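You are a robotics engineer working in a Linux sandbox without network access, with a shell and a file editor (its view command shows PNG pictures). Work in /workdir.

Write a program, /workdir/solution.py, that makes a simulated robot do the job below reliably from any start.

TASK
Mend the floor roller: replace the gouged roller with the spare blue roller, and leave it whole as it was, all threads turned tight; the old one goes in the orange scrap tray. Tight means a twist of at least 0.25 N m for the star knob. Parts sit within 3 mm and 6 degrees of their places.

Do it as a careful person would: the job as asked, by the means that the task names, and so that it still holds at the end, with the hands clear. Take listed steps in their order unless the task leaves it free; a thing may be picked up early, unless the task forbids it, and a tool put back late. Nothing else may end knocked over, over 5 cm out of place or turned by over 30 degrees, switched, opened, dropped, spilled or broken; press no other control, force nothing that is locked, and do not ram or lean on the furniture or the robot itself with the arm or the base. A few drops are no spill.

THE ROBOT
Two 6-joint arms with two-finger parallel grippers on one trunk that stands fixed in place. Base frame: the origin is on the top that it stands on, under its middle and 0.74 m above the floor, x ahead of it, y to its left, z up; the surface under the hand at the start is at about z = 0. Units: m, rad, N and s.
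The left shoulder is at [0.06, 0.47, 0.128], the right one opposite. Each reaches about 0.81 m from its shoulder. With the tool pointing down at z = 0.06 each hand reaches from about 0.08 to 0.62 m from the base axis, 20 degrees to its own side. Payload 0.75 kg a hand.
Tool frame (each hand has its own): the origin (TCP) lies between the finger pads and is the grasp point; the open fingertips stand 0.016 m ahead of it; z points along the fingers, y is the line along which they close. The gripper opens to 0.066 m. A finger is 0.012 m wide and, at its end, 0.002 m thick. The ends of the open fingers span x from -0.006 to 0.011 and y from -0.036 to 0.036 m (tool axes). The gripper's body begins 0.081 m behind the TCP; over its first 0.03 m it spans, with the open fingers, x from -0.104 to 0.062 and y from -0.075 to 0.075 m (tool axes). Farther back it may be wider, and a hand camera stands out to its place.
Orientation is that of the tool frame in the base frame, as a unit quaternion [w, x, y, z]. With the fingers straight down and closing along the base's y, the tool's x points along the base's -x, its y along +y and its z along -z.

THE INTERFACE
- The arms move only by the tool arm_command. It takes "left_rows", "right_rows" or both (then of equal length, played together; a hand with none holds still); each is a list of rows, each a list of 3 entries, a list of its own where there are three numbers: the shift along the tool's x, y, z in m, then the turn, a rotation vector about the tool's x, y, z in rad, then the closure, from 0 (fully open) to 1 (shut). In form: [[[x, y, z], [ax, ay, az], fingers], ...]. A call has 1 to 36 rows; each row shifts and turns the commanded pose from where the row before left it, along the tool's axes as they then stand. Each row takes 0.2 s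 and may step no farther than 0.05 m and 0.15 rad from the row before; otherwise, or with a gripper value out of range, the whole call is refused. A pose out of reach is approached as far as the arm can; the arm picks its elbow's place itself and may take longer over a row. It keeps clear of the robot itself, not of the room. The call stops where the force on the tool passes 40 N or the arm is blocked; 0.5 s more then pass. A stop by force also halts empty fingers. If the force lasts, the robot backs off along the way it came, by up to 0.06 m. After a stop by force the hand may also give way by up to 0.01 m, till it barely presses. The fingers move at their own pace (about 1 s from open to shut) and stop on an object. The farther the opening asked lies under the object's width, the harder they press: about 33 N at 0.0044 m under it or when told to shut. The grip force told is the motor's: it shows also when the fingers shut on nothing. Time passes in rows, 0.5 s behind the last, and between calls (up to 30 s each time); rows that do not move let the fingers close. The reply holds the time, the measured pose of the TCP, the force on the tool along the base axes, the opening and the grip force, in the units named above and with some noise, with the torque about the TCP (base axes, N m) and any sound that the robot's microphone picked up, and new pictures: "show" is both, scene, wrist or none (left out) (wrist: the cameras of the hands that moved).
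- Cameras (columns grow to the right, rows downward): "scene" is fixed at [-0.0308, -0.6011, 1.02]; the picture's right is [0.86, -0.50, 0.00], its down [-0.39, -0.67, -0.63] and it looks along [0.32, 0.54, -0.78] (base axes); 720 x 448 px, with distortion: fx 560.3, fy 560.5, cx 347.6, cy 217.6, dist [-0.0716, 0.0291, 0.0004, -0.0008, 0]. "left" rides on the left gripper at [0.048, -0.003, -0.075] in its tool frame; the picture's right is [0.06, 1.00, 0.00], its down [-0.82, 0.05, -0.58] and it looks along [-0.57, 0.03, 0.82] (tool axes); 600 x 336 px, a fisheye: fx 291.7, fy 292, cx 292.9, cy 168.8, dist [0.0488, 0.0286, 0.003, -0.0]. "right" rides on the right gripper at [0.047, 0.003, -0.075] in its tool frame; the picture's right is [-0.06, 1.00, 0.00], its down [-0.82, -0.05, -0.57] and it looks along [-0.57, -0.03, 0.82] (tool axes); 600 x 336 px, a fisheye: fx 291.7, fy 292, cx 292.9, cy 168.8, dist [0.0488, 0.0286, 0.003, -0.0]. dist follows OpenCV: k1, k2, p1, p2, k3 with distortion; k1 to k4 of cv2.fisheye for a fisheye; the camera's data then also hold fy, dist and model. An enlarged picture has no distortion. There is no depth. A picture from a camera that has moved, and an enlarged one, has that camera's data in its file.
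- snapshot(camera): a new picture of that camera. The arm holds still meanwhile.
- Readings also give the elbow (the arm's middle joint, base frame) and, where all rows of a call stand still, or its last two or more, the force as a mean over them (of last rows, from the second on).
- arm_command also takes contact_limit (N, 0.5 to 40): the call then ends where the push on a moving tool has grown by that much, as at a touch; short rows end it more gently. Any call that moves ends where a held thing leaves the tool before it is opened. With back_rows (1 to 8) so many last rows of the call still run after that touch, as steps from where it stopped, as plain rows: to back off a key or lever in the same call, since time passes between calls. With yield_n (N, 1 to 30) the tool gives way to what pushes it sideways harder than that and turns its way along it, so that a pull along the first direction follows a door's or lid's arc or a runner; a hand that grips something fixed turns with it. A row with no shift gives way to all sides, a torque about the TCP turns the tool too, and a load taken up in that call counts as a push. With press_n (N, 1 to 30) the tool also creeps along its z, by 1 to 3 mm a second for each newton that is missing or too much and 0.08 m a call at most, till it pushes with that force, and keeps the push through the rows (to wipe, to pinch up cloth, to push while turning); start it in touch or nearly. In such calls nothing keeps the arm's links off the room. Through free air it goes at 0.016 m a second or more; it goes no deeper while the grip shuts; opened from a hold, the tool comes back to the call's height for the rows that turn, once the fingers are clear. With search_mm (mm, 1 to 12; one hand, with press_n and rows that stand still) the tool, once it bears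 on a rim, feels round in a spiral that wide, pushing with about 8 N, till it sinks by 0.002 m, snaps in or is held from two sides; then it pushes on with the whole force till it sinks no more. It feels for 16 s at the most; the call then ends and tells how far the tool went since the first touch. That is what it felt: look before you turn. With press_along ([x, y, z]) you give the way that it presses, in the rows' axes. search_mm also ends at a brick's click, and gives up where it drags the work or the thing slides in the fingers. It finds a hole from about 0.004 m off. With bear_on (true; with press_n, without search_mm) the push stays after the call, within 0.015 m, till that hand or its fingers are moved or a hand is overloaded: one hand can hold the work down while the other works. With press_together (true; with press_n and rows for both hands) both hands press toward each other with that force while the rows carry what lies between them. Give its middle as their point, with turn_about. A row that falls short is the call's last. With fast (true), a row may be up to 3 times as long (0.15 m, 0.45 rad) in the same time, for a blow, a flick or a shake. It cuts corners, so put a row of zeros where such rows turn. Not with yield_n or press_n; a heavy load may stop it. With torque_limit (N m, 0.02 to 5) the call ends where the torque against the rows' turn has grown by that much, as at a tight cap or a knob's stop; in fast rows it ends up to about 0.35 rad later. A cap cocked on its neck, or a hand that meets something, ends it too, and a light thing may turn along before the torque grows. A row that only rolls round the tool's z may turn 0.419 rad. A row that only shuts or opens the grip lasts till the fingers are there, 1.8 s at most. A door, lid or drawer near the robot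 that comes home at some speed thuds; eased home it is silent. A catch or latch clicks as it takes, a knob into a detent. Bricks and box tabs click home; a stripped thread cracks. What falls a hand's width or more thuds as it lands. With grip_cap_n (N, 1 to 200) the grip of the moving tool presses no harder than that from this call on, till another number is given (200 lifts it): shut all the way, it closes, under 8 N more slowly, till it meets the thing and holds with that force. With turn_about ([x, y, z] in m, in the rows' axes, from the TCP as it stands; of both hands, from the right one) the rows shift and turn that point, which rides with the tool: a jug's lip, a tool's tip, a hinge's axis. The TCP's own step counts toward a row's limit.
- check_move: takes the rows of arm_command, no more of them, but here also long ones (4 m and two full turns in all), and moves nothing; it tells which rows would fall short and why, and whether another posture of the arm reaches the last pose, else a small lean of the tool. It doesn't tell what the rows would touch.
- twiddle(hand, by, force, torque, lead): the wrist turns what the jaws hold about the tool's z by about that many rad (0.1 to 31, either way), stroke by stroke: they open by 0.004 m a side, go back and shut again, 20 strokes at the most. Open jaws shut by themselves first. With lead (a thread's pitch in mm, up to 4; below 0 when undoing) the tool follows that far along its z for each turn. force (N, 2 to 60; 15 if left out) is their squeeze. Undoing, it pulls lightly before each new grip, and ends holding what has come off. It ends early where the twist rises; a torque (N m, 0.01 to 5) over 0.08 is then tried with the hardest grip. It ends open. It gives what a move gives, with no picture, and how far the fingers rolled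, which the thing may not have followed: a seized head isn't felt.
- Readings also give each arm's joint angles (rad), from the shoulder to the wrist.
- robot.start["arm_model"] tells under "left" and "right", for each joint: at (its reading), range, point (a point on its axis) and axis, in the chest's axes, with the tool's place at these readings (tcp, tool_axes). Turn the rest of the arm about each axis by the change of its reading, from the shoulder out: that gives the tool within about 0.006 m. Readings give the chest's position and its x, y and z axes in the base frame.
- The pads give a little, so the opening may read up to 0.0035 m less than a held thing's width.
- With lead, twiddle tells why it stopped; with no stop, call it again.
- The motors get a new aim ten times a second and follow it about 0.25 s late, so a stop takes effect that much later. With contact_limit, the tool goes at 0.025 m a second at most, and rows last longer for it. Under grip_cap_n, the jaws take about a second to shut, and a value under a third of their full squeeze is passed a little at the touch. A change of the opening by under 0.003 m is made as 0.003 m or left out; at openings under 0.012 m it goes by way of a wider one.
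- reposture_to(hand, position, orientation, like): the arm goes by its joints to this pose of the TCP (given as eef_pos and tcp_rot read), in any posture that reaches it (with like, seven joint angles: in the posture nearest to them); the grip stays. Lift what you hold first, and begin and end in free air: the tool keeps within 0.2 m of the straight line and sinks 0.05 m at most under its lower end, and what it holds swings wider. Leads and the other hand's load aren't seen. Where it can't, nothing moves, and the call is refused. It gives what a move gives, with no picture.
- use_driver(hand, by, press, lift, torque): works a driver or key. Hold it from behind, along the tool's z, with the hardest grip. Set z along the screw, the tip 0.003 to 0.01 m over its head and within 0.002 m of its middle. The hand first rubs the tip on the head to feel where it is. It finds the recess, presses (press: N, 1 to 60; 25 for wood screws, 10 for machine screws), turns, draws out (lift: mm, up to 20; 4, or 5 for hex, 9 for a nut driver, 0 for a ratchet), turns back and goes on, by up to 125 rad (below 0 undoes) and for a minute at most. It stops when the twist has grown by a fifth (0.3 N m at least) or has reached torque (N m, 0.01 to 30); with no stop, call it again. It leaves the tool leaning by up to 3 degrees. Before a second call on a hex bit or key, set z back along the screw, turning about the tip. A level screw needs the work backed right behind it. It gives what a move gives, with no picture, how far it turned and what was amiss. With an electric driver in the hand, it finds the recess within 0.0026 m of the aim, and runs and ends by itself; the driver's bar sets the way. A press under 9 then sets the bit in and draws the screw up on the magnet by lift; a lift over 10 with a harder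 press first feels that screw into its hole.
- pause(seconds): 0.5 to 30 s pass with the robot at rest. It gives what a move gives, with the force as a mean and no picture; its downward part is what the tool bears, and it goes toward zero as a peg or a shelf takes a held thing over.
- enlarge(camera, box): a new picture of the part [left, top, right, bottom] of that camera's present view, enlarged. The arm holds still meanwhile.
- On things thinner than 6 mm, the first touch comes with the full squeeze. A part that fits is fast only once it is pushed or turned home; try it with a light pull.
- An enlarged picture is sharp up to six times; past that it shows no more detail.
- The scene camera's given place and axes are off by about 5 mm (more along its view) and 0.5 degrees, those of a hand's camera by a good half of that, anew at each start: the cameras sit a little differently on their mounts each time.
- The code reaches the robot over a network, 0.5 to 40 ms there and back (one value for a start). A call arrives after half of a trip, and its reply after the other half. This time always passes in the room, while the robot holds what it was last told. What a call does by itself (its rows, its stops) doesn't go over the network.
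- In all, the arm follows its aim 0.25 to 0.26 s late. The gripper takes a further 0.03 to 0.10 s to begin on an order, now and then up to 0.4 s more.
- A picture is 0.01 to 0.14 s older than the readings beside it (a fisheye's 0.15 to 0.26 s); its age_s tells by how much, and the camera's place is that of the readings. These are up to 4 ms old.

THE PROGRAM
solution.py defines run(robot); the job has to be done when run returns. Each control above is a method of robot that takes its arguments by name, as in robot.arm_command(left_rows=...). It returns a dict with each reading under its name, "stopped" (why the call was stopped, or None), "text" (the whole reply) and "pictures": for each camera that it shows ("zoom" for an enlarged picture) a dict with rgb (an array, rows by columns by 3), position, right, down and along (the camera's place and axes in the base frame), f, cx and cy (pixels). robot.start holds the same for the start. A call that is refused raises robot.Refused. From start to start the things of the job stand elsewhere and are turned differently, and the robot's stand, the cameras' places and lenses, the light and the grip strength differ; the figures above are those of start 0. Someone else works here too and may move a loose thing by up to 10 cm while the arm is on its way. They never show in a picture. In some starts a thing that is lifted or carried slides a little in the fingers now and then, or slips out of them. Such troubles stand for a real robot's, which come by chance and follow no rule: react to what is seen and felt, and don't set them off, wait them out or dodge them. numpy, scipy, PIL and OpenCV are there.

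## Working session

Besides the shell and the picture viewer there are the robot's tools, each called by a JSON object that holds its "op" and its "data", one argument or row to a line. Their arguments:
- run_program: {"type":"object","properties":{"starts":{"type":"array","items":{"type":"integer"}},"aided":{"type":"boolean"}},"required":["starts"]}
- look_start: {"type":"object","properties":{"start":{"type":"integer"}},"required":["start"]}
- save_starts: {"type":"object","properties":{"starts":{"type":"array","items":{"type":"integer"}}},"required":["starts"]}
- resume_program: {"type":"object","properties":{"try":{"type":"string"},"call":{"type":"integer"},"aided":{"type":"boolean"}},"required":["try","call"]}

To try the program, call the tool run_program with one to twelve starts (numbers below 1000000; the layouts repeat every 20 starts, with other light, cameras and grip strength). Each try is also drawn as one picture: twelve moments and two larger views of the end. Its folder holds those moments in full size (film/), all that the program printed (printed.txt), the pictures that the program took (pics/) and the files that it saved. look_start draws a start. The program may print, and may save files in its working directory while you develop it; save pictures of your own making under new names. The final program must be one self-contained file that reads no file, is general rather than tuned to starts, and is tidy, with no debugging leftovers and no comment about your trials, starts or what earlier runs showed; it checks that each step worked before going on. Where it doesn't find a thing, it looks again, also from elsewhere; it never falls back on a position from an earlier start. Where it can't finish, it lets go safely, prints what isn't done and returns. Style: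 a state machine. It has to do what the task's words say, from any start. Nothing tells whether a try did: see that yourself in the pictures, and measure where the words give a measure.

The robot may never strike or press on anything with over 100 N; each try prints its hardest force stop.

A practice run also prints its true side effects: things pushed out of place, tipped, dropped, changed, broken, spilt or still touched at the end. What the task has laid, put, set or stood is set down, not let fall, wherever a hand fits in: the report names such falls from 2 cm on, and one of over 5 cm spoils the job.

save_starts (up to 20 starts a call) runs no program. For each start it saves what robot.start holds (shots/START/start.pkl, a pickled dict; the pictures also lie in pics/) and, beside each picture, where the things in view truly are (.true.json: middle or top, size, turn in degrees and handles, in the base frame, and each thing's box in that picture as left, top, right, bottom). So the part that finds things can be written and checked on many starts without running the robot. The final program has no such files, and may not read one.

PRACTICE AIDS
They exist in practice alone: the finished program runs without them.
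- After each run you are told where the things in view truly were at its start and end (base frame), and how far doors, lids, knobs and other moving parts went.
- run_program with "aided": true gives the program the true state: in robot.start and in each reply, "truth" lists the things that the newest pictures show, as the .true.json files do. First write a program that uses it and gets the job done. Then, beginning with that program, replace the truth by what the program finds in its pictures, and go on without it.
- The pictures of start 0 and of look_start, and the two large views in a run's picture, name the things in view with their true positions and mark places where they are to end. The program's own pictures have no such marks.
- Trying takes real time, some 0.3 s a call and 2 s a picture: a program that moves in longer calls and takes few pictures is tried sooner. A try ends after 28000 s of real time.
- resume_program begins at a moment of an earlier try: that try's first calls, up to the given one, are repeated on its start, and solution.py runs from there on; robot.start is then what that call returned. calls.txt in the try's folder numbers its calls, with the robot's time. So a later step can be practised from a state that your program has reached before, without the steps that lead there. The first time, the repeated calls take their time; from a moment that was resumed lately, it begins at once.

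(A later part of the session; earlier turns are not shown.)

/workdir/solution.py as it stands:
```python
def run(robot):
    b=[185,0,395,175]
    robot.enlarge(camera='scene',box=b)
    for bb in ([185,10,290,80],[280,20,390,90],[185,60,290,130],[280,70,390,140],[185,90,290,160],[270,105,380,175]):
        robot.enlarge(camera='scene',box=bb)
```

View /workdir/pics/z.png

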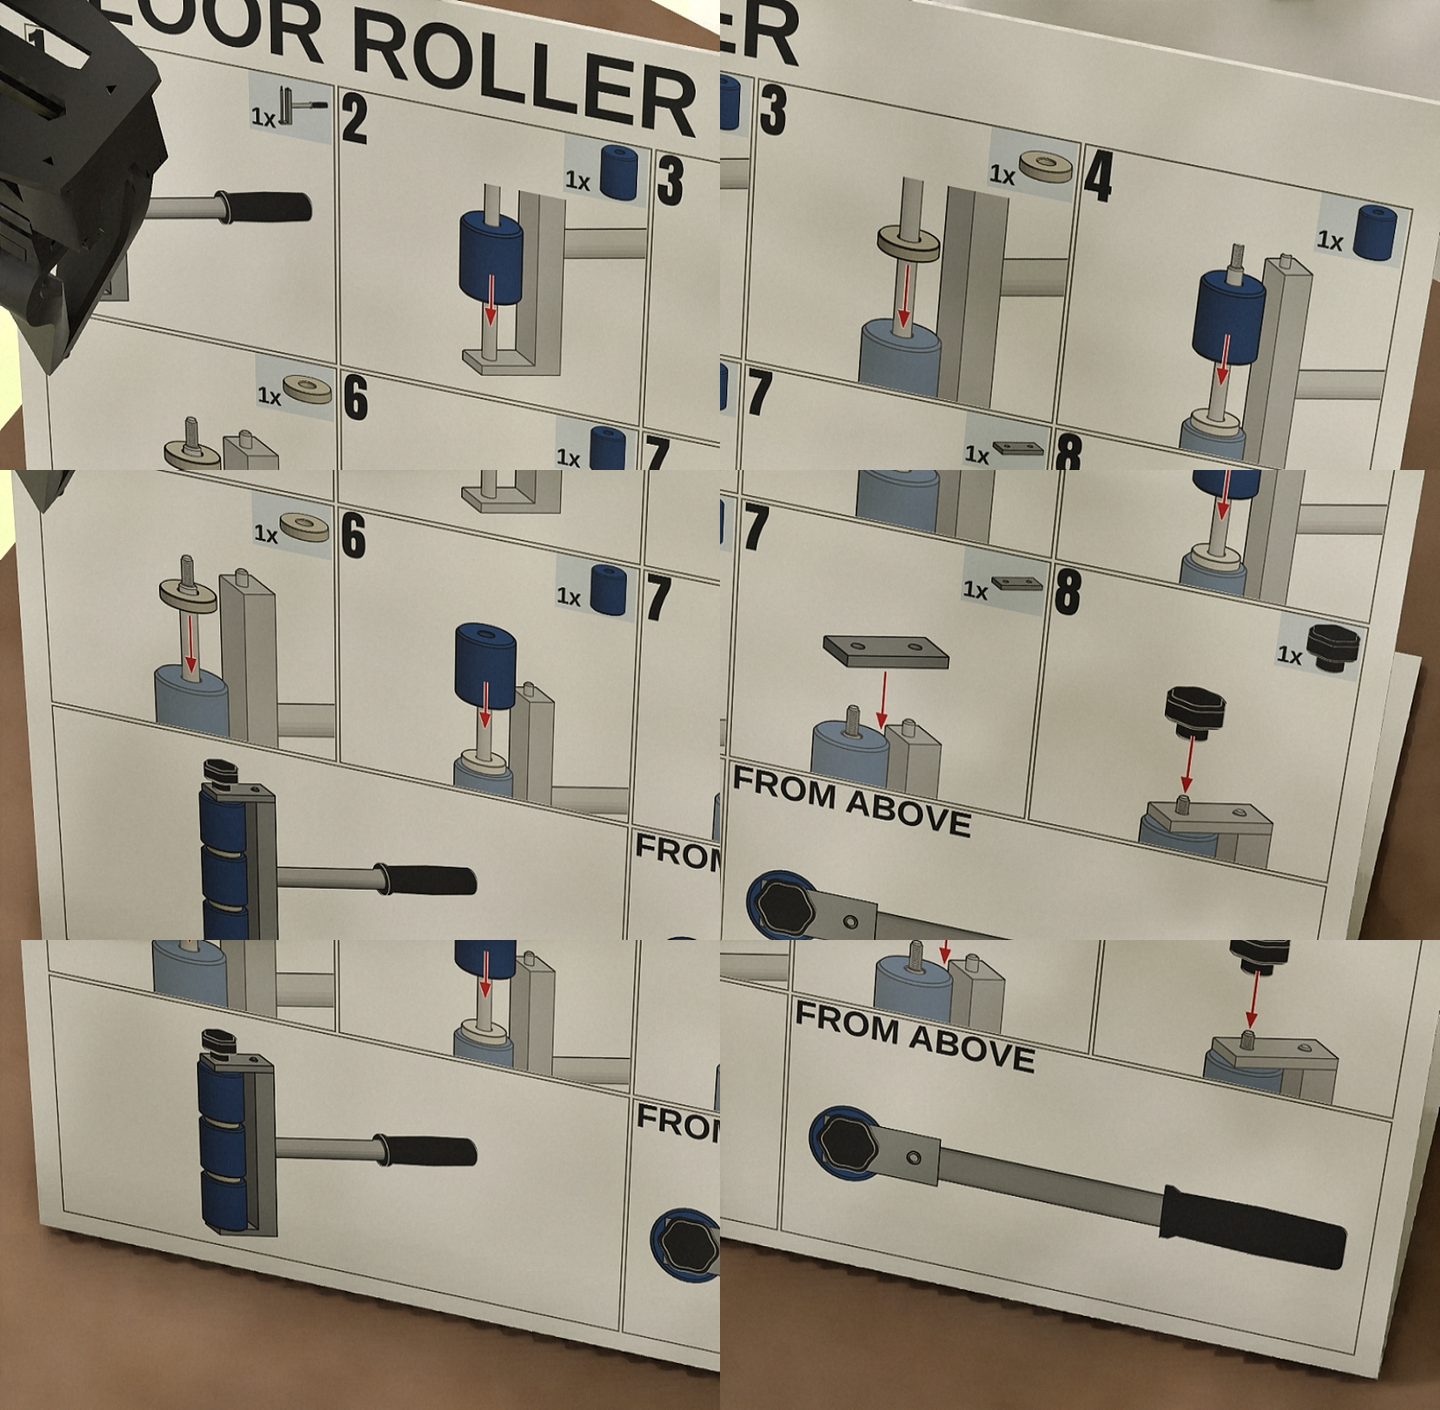

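```bash
cd /workdir; mkdir -p dev; cat > dev/exp_base.py <<'E'
import numpy as np, cv2, pickle, time, os
from scipy.spatial.transform import Rotation as Rot
def quatR(q): return Rot.from_quat([q[1],q[2],q[3],q[0]]).as_matrix()
def Rquat(R):
    q=Rot.from_matrix(R).as_quat(); return [float(q[3]),float(q[0]),float(q[1]),float(q[2])]
def toolR(head,tilt,top=False):
    p,t=np.radians(head),np.radians(tilt)
    z=np.array([np.sin(t)*np.cos(p),np.sin(t)*np.sin(p),-np.cos(t)])
    y=np.array([-np.sin(p),np.cos(p),0])*(-1 if top else 1)
    return np.column_stack([np.cross(y,z),y,z])
LOG=[]
class Arm:
    def __init__(s,robot,name):
        s.r=robot;s.n=name;s.take(robot.start);s.cp=s.p.copy();s.cR=s.R.copy();s.g=0.0
    def take(s,r):
        s.p=np.array(r[s.n+'_eef_pos']);s.R=quatR(r[s.n+'_tcp_rot']);s.q=np.array(r[s.n+'_joint angles']);s.f=np.array(r[s.n+'_contact_force']);s.last=r
    def rows(s,p,R,step=0.03,ang=0.12,g=None):
        if g is not None: s.g=g
        rv=Rot.from_matrix(s.cR.T@R).as_rotvec();d=np.array(p)-s.cp
        n=max(1,int(np.ceil(max(np.linalg.norm(d)/step,np.linalg.norm(rv)/ang))))
        out=[];C=s.cR
        for i in range(n):
            out.append([(C.T@d/n).tolist(),(rv/n).tolist(),s.g]);C=C@Rot.from_rotvec(rv/n).as_matrix()
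        s.cp=np.array(p,float);s.cR=R
        return out
    def go(s,p,R,step=0.03,ang=0.12,g=None,hold=0,tag='',**kw):
        rows=s.rows(p,R,step,ang,g)+[[[0,0,0],[0,0,0],s.g]]*hold
        for i in range(0,len(rows),36):
            r=s.r.arm_command(**{s.n+'_rows':rows[i:i+36]},**kw);s.take(r)
        s.rep(tag);return r
    def rep(s,tag=''):
        r=s.last
        print(tag,s.n,'t',r['t'],'cmd',s.cp.round(4),'err mm',((s.p-s.cp)*1e3).round(1),'deg',np.degrees(Rot.from_matrix(s.R@s.cR.T).as_rotvec()).round(1),'q',s.q,'F',s.f,'M',r[s.n+'_moment'],'open',r[s.n+'_opening'],r[s.n+'_gripper_force'],r['stopped'])
        LOG.append(dict(tag=tag,arm=s.n,cp=s.cp.copy(),cR=s.cR.copy(),r=r))
def save(): pickle.dump(LOG,open('log.pkl','wb'))
E
cat dev/exp_base.py > solution.py; cat >> solution.py <<'E'
def run(robot):
    print(os.getcwd(), os.path.exists('/workdir/dev'), [m for m in dir(robot) if not m.startswith('_')])
    L=Arm(robot,'left');Rt=Arm(robot,'right')
    A=np.array([0.25,0.1,0])
    L.rep('start')
    r=L.go(L.cp,L.cR,hold=2,tag='zero');print(r['text'])
    L.go(L.cp,L.cR,hold=2,tag='zero')
    L.go(A+[-0.02,0.03,0.33],toolR(-20,20),tag='a')
    L.go(L.cp,L.cR,hold=2,tag='zero')
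    L.go(L.cp,L.cR,hold=2,tag='zero')
    for i in range(6): L.go(L.cp+[0.001,0,0],L.cR,tag='+x')
    for i in range(8): L.go(L.cp-[0.001,0,0],L.cR,tag='-x')
    for i in range(6): L.go(L.cp+[0,0,0.001],L.cR,tag='+z')
    for i in range(8): L.go(L.cp-[0,0,0.001],L.cR,tag='-z')
    r=L.go(A+[-0.03,0.0,0.29],toolR(0,45),tag='nat45',show='both');print(r['text'])
    L.go(A+[-0.03,0.02,0.33],toolR(0,10),tag='up')
    L.go(A+[-0.03,0.02,0.33],toolR(-90,0),tag='up')
    L.go(A+[-0.03,0.02,0.33],toolR(0,0,True),tag='up')
    r=L.go(A+[-0.03,0.0,0.29],toolR(0,45,True),tag='top45',show='both')
    p=r['pictures']['scene'];R=np.array([p['right'],p['down'],p['along']]);c=R@(L.p-0.06*L.R[:,2]-p['position']);u,v=p['cx']+p['f']*c[0]/c[2],p['cy']+p['f']*c[1]/c[2]
    robot.enlarge(camera='scene',box=[int(u-110),int(max(0,v-70)),int(u+110),int(v+70)])
    t=time.time()
    r=robot.enlarge(camera='left',box=[200,100,400,250]);print(r['text'],time.time()-t,{k:(v if k!='rgb' else v.shape) for k,v in r['pictures']['zoom'].items()}, list(r))
    print(robot.check_move(left_rows=[[[0,0,0.5],[0,0,0],0]]))
    save()
E
```

```text
(no output)
```

{"op": "run_program", "data": {
  "starts": [1]
}}

```text
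start 1: the program ran to its end; ended at 38 s after 41 calls; force stops 0; side effects: none; picture: runs/004_start1/film.png
truly, at the start (base frame, m): blue roller middle [0.25, 0.1, 0.049], turned -90.0 degrees; nylon spacer middle [0.25, 0.1, 0.082], turned -90.0 degrees; spare blue roller middle [0.285, -0.016, 0.029], turned -58.0 degrees; nylon spacer middle [0.25, 0.1, 0.148], turned -90.0 degrees; blue roller middle [0.25, 0.1, 0.181], turned -90.0 degrees; side plate bar middle [0.271, 0.1, 0.215], turned -90.0 degrees; star knob middle [0.25, 0.1, 0.233], turned -90.0 degrees; gouged roller middle [0.25, 0.1, 0.115], turned -90.0 degrees; scrap top [0.241, -0.163, 0.004], turned -126.0 degrees; hand roller frame middle [0.4, 0.1, 0.121], turned -90.0 degrees; roller leaflet middle [0.482, 0.433, 0.133], turned -90.0 degrees; orange scrap tray middle [0.241, -0.163, 0.015], turned -126.0 degrees
truly, at the end (base frame, m): blue roller middle [0.25, 0.1, 0.049], turned -90.0 degrees; nylon spacer middle [0.25, 0.1, 0.082], turned -90.0 degrees; spare blue roller middle [0.285, -0.016, 0.029], turned -58.0 degrees; nylon spacer middle [0.25, 0.1, 0.148], turned -90.0 degrees; blue roller middle [0.25, 0.1, 0.181], turned -90.0 degrees; side plate bar middle [0.271, 0.1, 0.215], turned -90.0 degrees; star knob middle [0.25, 0.1, 0.233], turned -90.0 degrees; gouged roller middle [0.25, 0.1, 0.115], turned -90.0 degrees; scrap top [0.241, -0.163, 0.004], turned -126.0 degrees; hand roller frame middle [0.4, 0.1, 0.121], turned -90.0 degrees; orange scrap tray middle [0.241, -0.163, 0.015], turned -126.0 degrees
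04] open 0.0659 0.0 None
-z left t 26.4 cmd [0.228 0.13  0.328] err mm [-0.6 -2.  -2.5] deg [ 0.7  0.1 -0.1] q [ 1.258 -0.035  0.     1.323 -0.274  1.641  0.853] F [ 2.2 -9.6  7.4] M [0.23, 0.11, 0.04] open 0.0659 0.1 None
nat45 left t 27.9 cmd [0.22 0.1  0.29] err mm [-2.4  0.3  3.3] deg [-0.5 -0.  -0.3] q [ 1.525  0.028  0.     1.515 -0.784  1.548  1.52 ] F [ 0.1 -1.7  3.3] M [-0.17, 0.13, -0.21] open 0.0659 0.0 None
t: 27.9
left_eef_pos: [0.2176, 0.1003, 0.2933]
left_tcp_rot: [0.383, 0.001, 0.924, -0.005]
left_contact_force: [0.1, -1.7, 3.3]
left_moment: [-0.17, 0.13, -0.21]
left_opening: 0.0659
left_gripper_force: 0.0
left_joint angles: [1.525, 0.028, 0.0, 1.515, -0.784, 1.548, 1.52]
left_elbow: [0.0629, 0.402, 0.426]
right_eef_pos: [0.3009, -0.4691, 0.3247]
right_tcp_rot: [-0.006, 0.001, 1.0, 0.001]
right_contact_force: [-0.2, 0.0, 1.0]
right_moment: [0.02, 0.03, 0.04]
right_opening: 0.0659
right_gripper_force: 0.1
right_joint angles: [0.002, -0.333, 0.0, 1.588, 0.002, 1.901, 0.002]
right_elbow: [0.0181, -0.4699, 0.431]
left joints allow a turn about the tool's z of: [4.538, -1.396]
chest position: [0.0001, -0.0001, 0.1281]
chest axes: [[1.0, 0.0, 0.0], [0.0, 1.0, 0.0], [0.0, 0.0, 1.0]]
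up left t 29.6 cmd [0.22 0.12 0.33] err mm [-0.5  1.1 -0.5] deg [ 0.1 -0.6 -0.1] q [ 1.232  0.101  0.     1.112 -0.183  1.866  1.173] F [-3.8 10.6 -9.4] M [-0.22, -0.16, 0.04] open 0.0659 0.1 None
up left t 33.0 cmd [0.22 0.12 0.33] err mm [-1.4  0.7 -1. ] deg [ 0.1 -0.4  0.2] q [ 1.148  0.157  0.     1.025 -0.007  1.96  -0.422] F [ -5.4  10.3 -10.1] M [-0.18, -0.22, 0.06] open 0.0659 0.1 None
up left t 36.3 cmd [0.22 0.12 0.33] err mm [-0.9  0.8 -0.6] deg [ 0.3 -0.1  0.3] q [ 1.147  0.162  0.     1.016 -0.007  1.969 -1.991] F [-2.7  6.4 -5.9] M [0.13, -0.05, 0.08] open 0.0659 0.1 None
top45 left t 38.2 cmd [0.22 0.1  0.29] err mm [-1.7 -3.1 -4.8] deg [0.9 0.3 0.1] q [ 1.524  0.056  0.     1.506 -0.782  1.557 -1.621] F [ -0.3 -13.7   3.9] M [0.21, 0.14, 0.17] open 0.0659 0.0 None
2.83 times; it has an f, cx and cy of its own 0.6751391887664795 {'position': array([0.1988, 0.0975, 0.3731]), 'right': array([ 0.0463, -0.9986,  0.0247]), 'down': array([-0.9842, -0.0499, -0.17  ]), 'along': array([ 0.171 , -0.0164, -0.9851]), 'f': 826.9, 'cx': 276.9, 'cy': 280.4, 'age_s': 0.168, 'rgb': (600, 600, 3)} ['stopped', 'text', '2.83 times; it has an f, cx and cy of its own', 'pictures']
{'stopped': None, 'text': 'every row is in reach', 'every row is in reach': '', 'pictures': {}}
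```

```bash
cd /workdir; grep -v '^left_\|^right_\|^chest' runs/004_start1/printed.txt | cut -c1-190 | head -40; ls runs/004_start1 runs/004_start1/pics; python3 -c "
import cv2,numpy as np,glob
fs=sorted(glob.glob('runs/004_start1/pics/*.png'))[3:]
print(fs)
def pad(i):
    o=np.zeros((460,720,3),np.uint8);s=min(720/i.shape[1],460/i.shape[0]);i=cv2.resize(i,None,fx=s,fy=s);o[:i.shape[0],:i.shape[1]]=i;return o
a=[pad(cv2.imread(f)) for f in fs]
cv2.imwrite('pics/z.png',np.vstack([np.hstack(a[i*2:i*2+2]) for i in range(3)]))
"
```

```text
/workdir/runs/004_start1 True ['Refused', 'start']
start left t 0.0 cmd [0.2826 0.2137 0.3726] err mm [0. 0. 0.] deg [0. 0. 0.] q [0.857 0.075 0.    0.972 0.    2.107 0.853] F [1.1 0.  0. ] M [0.04, 0.0, -0.02] open 0.0659 0.0 None
zero left t 1.1 cmd [0.2826 0.2137 0.3726] err mm [0. 0. 0.] deg [0. 0. 0.] q [0.857 0.075 0.    0.972 0.    2.107 0.853] F [ 1.7 -1.4  3.7] M [0.09, 0.13, -0.02] open 0.0659 0.0 None
t: 1.1
left joints allow a turn about the tool's z of: [3.84, -2.094]
zero left t 2.3 cmd [0.2826 0.2137 0.3726] err mm [ 0.   0.  -0.1] deg [0. 0. 0.] q [0.857 0.075 0.    0.974 0.    2.107 0.853] F [ 0.6 -2.1  2.7] M [0.08, 0.12, -0.03] open 0.0659 0.0 None
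a left t 3.8 cmd [0.23 0.13 0.33] err mm [-1.7 -1.8 -4. ] deg [ 0.8  0.4 -0.2] q [ 1.253 -0.03   0.     1.314 -0.269  1.651  0.848] F [  3.7 -11.4   7.2] M [0.18, 0.18, -0.01] open 0.0659 0.
zero left t 4.9 cmd [0.23 0.13 0.33] err mm [-1.5 -1.5 -4.3] deg [ 0.9  0.3 -0.1] q [ 1.253 -0.031  0.     1.316 -0.271  1.649  0.848] F [  3.7 -10.1   7.4] M [0.19, 0.22, 0.03] open 0.0659 
zero left t 6.0 cmd [0.23 0.13 0.33] err mm [-1.5 -1.4 -4.3] deg [ 0.9  0.3 -0.1] q [ 1.253 -0.031  0.     1.316 -0.271  1.649  0.848] F [  3.1 -10.8   7.2] M [0.21, 0.21, 0.04] open 0.0659 
+x left t 6.8 cmd [0.231 0.13  0.33 ] err mm [-2.3 -1.3 -4.2] deg [ 0.9  0.3 -0.1] q [ 1.253 -0.031  0.     1.318 -0.271  1.648  0.848] F [ 0.3 -4.4  2.2] M [0.19, 0.15, 0.06] open 0.0659 0.
+x left t 7.5 cmd [0.232 0.13  0.33 ] err mm [-2.4 -0.7 -3.9] deg [ 0.9  0.3 -0.1] q [ 1.25  -0.031  0.     1.316 -0.271  1.648  0.845] F [-0.1 -1.5 -1.9] M [0.21, 0.09, 0.08] open 0.0659 0.
+x left t 8.2 cmd [0.233 0.13  0.33 ] err mm [-1.4 -0.8 -3.7] deg [ 0.8  0.2 -0.1] q [ 1.244 -0.033  0.     1.316 -0.271  1.644  0.841] F [ 0.3 -3.2  2.7] M [0.26, 0.09, 0.09] open 0.0659 0.
+x left t 8.9 cmd [0.234 0.13  0.33 ] err mm [-1.5 -0.2 -3.5] deg [0.9 0.1 0. ] q [ 1.243 -0.033  0.     1.316 -0.271  1.644  0.84 ] F [-0.6 -0.7 -0.6] M [0.2, 0.03, 0.09] open 0.0659 0.0 No
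+x left t 9.7 cmd [0.235 0.13  0.33 ] err mm [-1.4  0.2 -3.5] deg [0.9 0.1 0. ] q [ 1.239 -0.033  0.     1.316 -0.271  1.644  0.836] F [-0.7  3.8 -4.3] M [0.22, 0.0, 0.13] open 0.0659 0.1 No
+x left t 10.4 cmd [0.236 0.13  0.33 ] err mm [-2.4  0.2 -3.4] deg [0.9 0.1 0. ] q [ 1.239 -0.033  0.     1.316 -0.271  1.644  0.836] F [-1.4  3.  -4. ] M [0.22, 0.03, 0.11] open 0.0659 0.0 
-x left t 11.1 cmd [0.235 0.13  0.33 ] err mm [-1.3  0.2 -3.3] deg [ 0.8  0.1 -0.1] q [ 1.239 -0.033  0.     1.316 -0.271  1.644  0.836] F [-1.5 -0.1 -2.1] M [0.18, 0.08, 0.02] open 0.0659 0
-x left t 11.8 cmd [0.234 0.13  0.33 ] err mm [-0.9 -0.2 -3.1] deg [ 0.8  0.1 -0.1] q [ 1.241 -0.033  0.     1.316 -0.271  1.644  0.84 ] F [-0.2  2.  -1.6] M [0.0, 0.05, -0.02] open 0.0659 0
-x left t 12.6 cmd [0.233 0.13  0.33 ] err mm [-0.2 -0.2 -3.1] deg [ 0.8  0.1 -0.1] q [ 1.241 -0.033  0.     1.316 -0.271  1.644  0.84 ] F [ 0.2  1.4 -2.3] M [-0.02, 0.05, -0.02] open 0.0659
-x left t 13.3 cmd [0.232 0.13  0.33 ] err mm [-0.6 -1.1 -3.1] deg [ 0.7  0.2 -0.1] q [ 1.246 -0.033  0.     1.314 -0.272  1.644  0.843] F [ 2.2 -5.6  2.9] M [0.14, 0.18, -0.01] open 0.0659 
-x left t 14.0 cmd [0.231 0.13  0.33 ] err mm [ 0.4 -1.1 -3.1] deg [ 0.7  0.1 -0.1] q [ 1.246 -0.033  0.     1.316 -0.272  1.644  0.843] F [ 2.9 -4.1  3.5] M [0.11, 0.18, 0.05] open 0.0659 0
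-x left t 14.7 cmd [0.23 0.13 0.33] err mm [ 0.5 -1.4 -2.9] deg [ 0.7  0.1 -0.1] q [ 1.248 -0.033  0.     1.316 -0.272  1.644  0.845] F [ 1.1 -5.5  3.5] M [0.06, 0.19, -0.02] open 0.0659 0.1
-x left t 15.4 cmd [0.229 0.13  0.33 ] err mm [ 0.4 -1.9 -3. ] deg [ 0.5  0.1 -0.1] q [ 1.251 -0.033  0.     1.316 -0.272  1.644  0.848] F [ 3.4 -8.1  5.8] M [0.05, 0.15, -0.02] open 0.0659 
-x left t 16.3 cmd [0.228 0.13  0.33 ] err mm [ 1.1 -1.9 -3.1] deg [ 0.5  0.1 -0.1] q [ 1.253 -0.033  0.     1.316 -0.272  1.644  0.85 ] F [ 2.2 -8.7  6.5] M [0.01, 0.17, -0.02] open 0.0659 
+z left t 17.0 cmd [0.228 0.13  0.331] err mm [ 0.2 -1.5 -4.2] deg [ 0.8  0.1 -0.2] q [ 1.255 -0.033  0.     1.316 -0.274  1.648  0.85 ] F [ 0.8 -2.3 -1.8] M [-0.29, -0.02, -0.12] open 0.065
+z left t 17.7 cmd [0.228 0.13  0.332] err mm [ 0.2 -1.4 -5.1] deg [ 0.8  0.1 -0.2] q [ 1.255 -0.033  0.     1.316 -0.274  1.648  0.85 ] F [ 0.8 -2.4 -0.9] M [-0.27, 0.03, -0.15] open 0.0659
+z left t 18.4 cmd [0.228 0.13  0.333] err mm [ 0.  -1.1 -6.2] deg [ 0.9  0.2 -0.2] q [ 1.255 -0.033  0.     1.316 -0.274  1.651  0.85 ] F [ 0.1  1.8 -5.8] M [-0.3, 0.04, -0.13] open 0.0659 
+z left t 19.2 cmd [0.228 0.13  0.334] err mm [-0.9 -0.9 -5.5] deg [ 0.9  0.2 -0.2] q [ 1.258 -0.033  0.     1.311 -0.274  1.656  0.85 ] F [-2.   3.9 -8.1] M [-0.27, 0.03, -0.14] open 0.0659
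+z left t 19.9 cmd [0.228 0.13  0.335] err mm [-1.1 -0.6 -5.6] deg [ 0.8  0.2 -0.2] q [ 1.258 -0.035  0.     1.309 -0.274  1.658  0.85 ] F [-0.1 -0.5 -5.1] M [-0.3, 0.0, -0.12] open 0.0659 0
+z left t 20.6 cmd [0.228 0.13  0.336] err mm [-1.  -0.8 -5. ] deg [ 0.7  0.2 -0.2] q [ 1.258 -0.035  0.     1.302 -0.274  1.662  0.85 ] F [-0.5  4.1 -6.8] M [-0.25, -0.03, -0.05] open 0.065
-z left t 21.3 cmd [0.228 0.13  0.335] err mm [-1.  -0.8 -3.8] deg [ 0.7  0.2 -0.1] q [ 1.258 -0.035  0.     1.302 -0.274  1.662  0.85 ] F [ 0.8  0.6 -2.1] M [-0.06, 0.09, -0.08] open 0.0659
-z left t 22.1 cmd [0.228 0.13  0.334] err mm [-1.  -0.8 -2.8] deg [ 0.7  0.2 -0.1] q [ 1.258 -0.035  0.     1.302 -0.274  1.662  0.85 ] F [ 1.  -3.   3.1] M [0.2, 0.17, 0.03] open 0.0659 0.
-z left t 22.8 cmd [0.228 0.13  0.333] err mm [-0.8 -1.3 -1.6] deg [ 0.5  0.  -0.1] q [ 1.258 -0.035  0.     1.302 -0.274  1.658  0.85 ] F [ 2.1 -6.5  5.2] M [0.21, 0.22, 0.03] open 0.0659 0
-z left t 23.5 cmd [0.228 0.13  0.332] err mm [-0.9 -1.3 -1.8] deg [ 0.5  0.1 -0.1] q [ 1.258 -0.035  0.     1.307 -0.274  1.656  0.852] F [ 3.3 -7.4  7.5] M [0.25, 0.22, 0.01] open 0.0659 0
-z left t 24.2 cmd [0.228 0.13  0.331] err mm [-0.8 -1.4 -2.3] deg [ 0.7  0.1 -0.1] q [ 1.258 -0.035  0.     1.312 -0.274  1.653  0.852] F [ 3.8 -9.4  7.4] M [0.22, 0.23, 0.01] open 0.0659 0
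-z left t 24.9 cmd [0.228 0.13  0.33 ] err mm [-0.7 -1.7 -1.3] deg [ 0.5  0.1 -0.1] q [ 1.258 -0.035  0.     1.312 -0.274  1.651  0.852] F [ 1.9 -5.6  6. ] M [0.22, 0.19, 0.05] open 0.0659 0
-z left t 25.7 cmd [0.228 0.13  0.329] err mm [-0.5 -1.7 -2.1] deg [ 0.7  0.1 -0.1] q [ 1.258 -0.035  0.     1.318 -0.274  1.648  0.853] F [ 4.1 -8.3  7.3] M [0.2, 0.18, 0.04] open 0.0659 0.
-z left t 26.4 cmd [0.228 0.13  0.328] err mm [-0.6 -2.  -2.5] deg [ 0.7  0.1 -0.1] q [ 1.258 -0.035  0.     1.323 -0.274  1.641  0.853] F [ 2.2 -9.6  7.4] M [0.23, 0.11, 0.04] open 0.0659 0
nat45 left t 27.9 cmd [0.22 0.1  0.29] err mm [-2.4  0.3  3.3] deg [-0.5 -0.  -0.3] q [ 1.525  0.028  0.     1.515 -0.784  1.548  1.52 ] F [ 0.1 -1.7  3.3] M [-0.17, 0.13, -0.21] open 0.0659
t: 27.9
left joints allow a turn about the tool's z of: [4.538, -1.396]
runs/004_start1:
calls.txt
film
film.png
log.pkl
pics
printed.txt
solution.py

runs/004_start1/pics:
000_left.json
000_left.png
000_right.json
000_right.png
000_scene.json
000_scene.png
039_left.json
039_left.png
039_scene.json
039_scene.png
044_left.json
044_left.png
044_scene.json
044_scene.png
045_zoom.json
045_zoom.png
046_zoom.json
046_zoom.png
['runs/004_start1/pics/039_left.png', 'runs/004_start1/pics/039_scene.png', 'runs/004_start1/pics/044_left.png', 'runs/004_start1/pics/044_scene.png', 'runs/004_start1/pics/045_zoom.png', 'runs/004_start1/pics/046_zoom.png']
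```

View /workdir/pics/z.png

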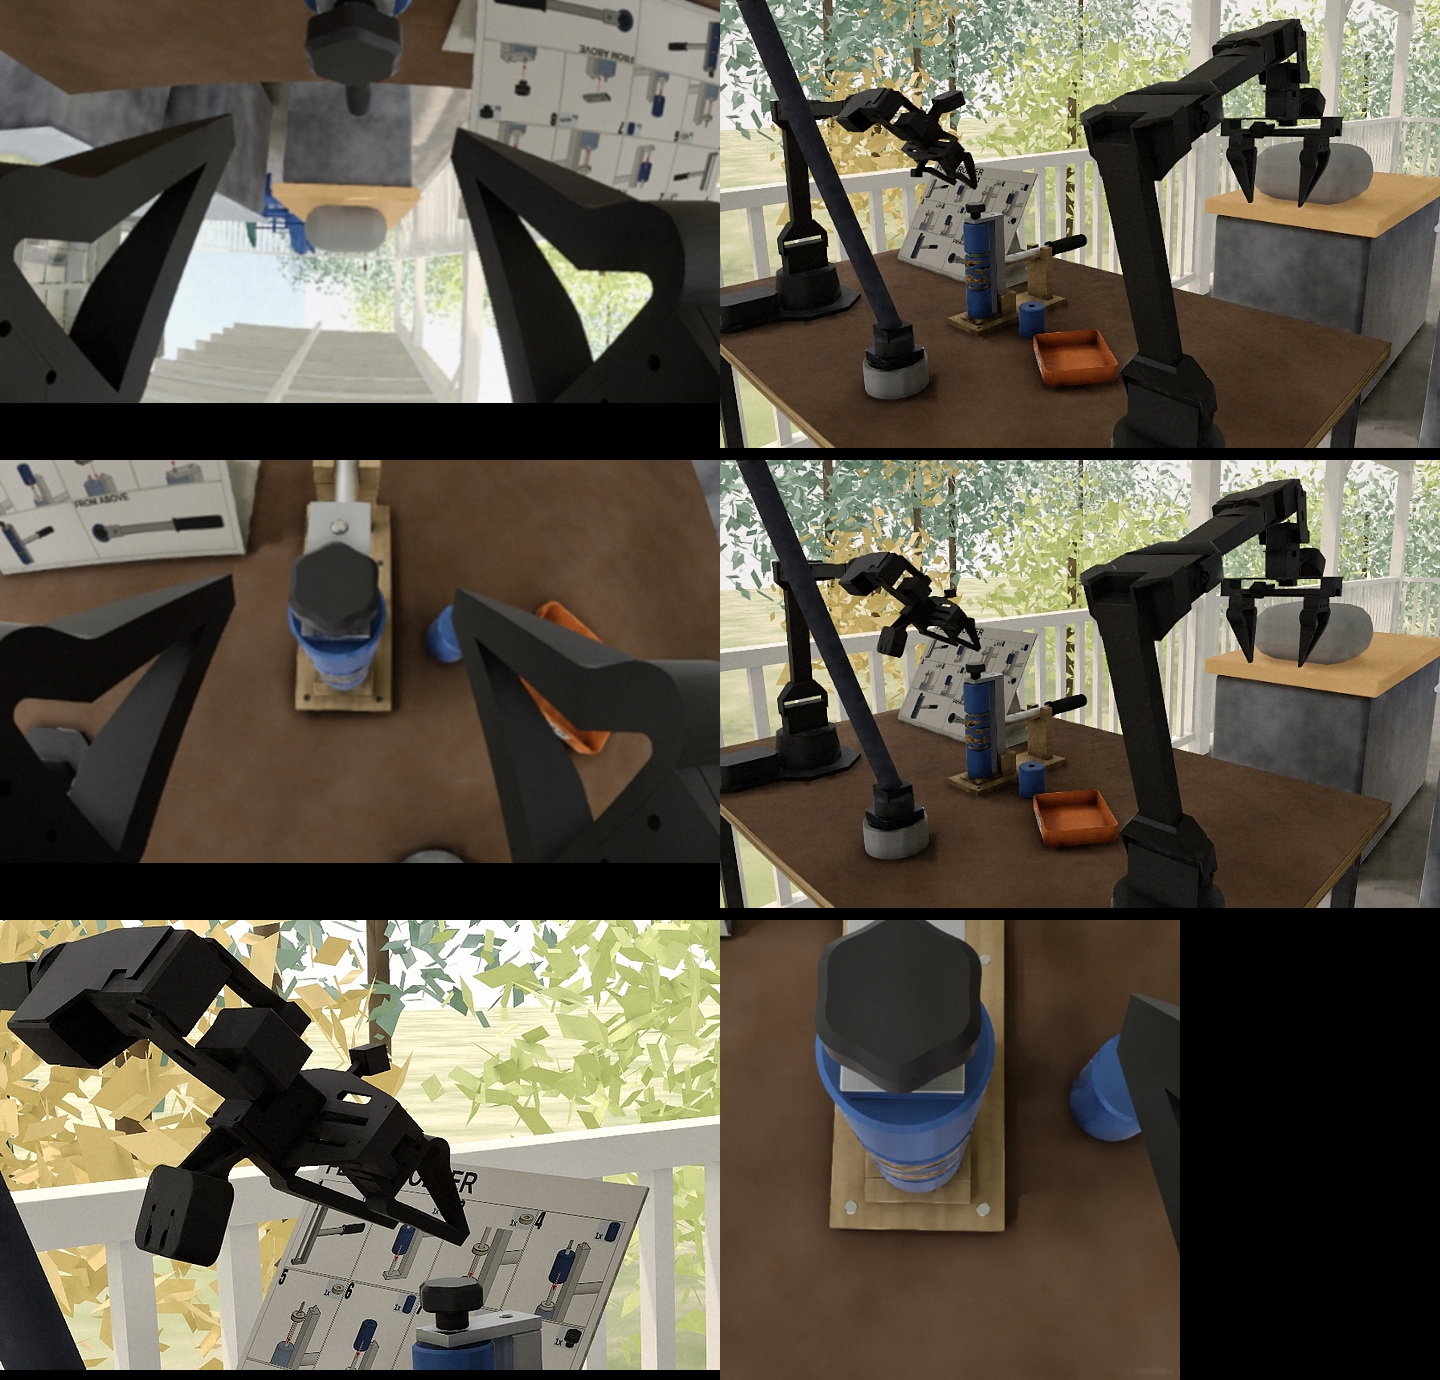

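```bash
cd /workdir; cat >> dev/exp_base.py <<'E'
def proj(p,P):
    R=np.array([p['right'],p['down'],p['along']]);c=(np.atleast_2d(P)-p['position'])@R.T
    x,y=c[:,0]/c[:,2],c[:,1]/c[:,2];r=np.hypot(x,y)+1e-12;d=p.get('dist')
    if p.get('model')=='fisheye':
        t=np.arctan2(np.hypot(c[:,0],c[:,1]),c[:,2]);s=t*(1+d[0]*t**2+d[1]*t**4+d[2]*t**6)/r
    elif d is not None: s=1+d[0]*r**2+d[1]*r**4
    else: s=1
    return np.column_stack([p['cx']+p['f']*x*s,p['cy']+p.get('fy',p['f'])*y*s])
def zoom(robot,cam,pic,P,m=10):
    uv=proj(pic,P);h,w=pic['rgb'].shape[:2]
    lo=np.maximum(uv.min(0)-m,0);hi=np.minimum(uv.max(0)+m,[w,h])
    return robot.enlarge(camera=cam,box=[int(lo[0]),int(lo[1]),int(hi[0]),int(hi[1])])['pictures']['zoom']
E
cat dev/exp_base.py > solution.py; cat >> solution.py <<'E'
def run(robot):
    t0=time.time()
    T={t['name']:t for t in robot.start['truth']}
    A=np.array(T['gouged roller']['centre'])*[1,1,0]
    LOG.append(dict(tag='start',start=robot.start))
    corners=np.array([[x,y,0.0] for x in (-0.055,0.2) for y in (-0.05,0.05)]+[[x,y,0.25] for x in (-0.03,0.06) for y in (-0.025,0.025)])+A
    for n,sg in (('left',1),('right',-1)):
        a=Arm(robot,n)
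        home=(a.cp.copy(),a.cR.copy())
        a.go([a.cp[0],a.cp[1],0.36],a.cR)
        a.go(A+[-0.03,0.17*sg,0.33],toolR(-90*sg,10),tag='up')
        a.go(A+[-0.05,0.17*sg,0.33],toolR(-10*sg,30,True),tag='up')
        poses=[((-0.03,0.0,0.30),0,45),((-0.01,0.0,0.28),-30,50),((-0.03,0.03,0.30),-45,35),((-0.02,0.06,0.30),-60,55),((0.0,0.06,0.28),10,40),
               ((-0.02,0.10,0.27),-20,25),((0.02,0.11,0.22),-40,65),((-0.02,0.10,0.16),-30,65),((-0.04,0.10,0.12),-20,60),((-0.02,0.12,0.2),0,50),((-0.04,0.07,0.3),0,60),((-0.02,0.03,0.3),20,45)]
        if n=='right': poses=poses[2:10]
        for d,h,t in poses:
            r=a.go(A+np.array(d)*[1,sg,1],toolR(h*sg,t,True),hold=2,tag='cal',show='wrist')
            pic=r['pictures'][n]
            LOG[-1]['zoom']=zoom(robot,n,pic,corners,15)
        a.go(A+[-0.02,0.17*sg,0.3],toolR(-20*sg,45,True),tag='up')
        for g in (0,0.5,1):
            r=a.go(a.cp,a.cR,g=g,hold=6,tag='fing',show='wrist')
            LOG[-1]['zoom']=robot.enlarge(camera=n,box=[160,60,440,260])['pictures']['zoom']
        a.go([0.25,0.33*sg,0.34],toolR(-20*sg,30,True),g=0,tag='up')
    print(time.time()-t0)
    save()
E
```

```text
(no output)
```

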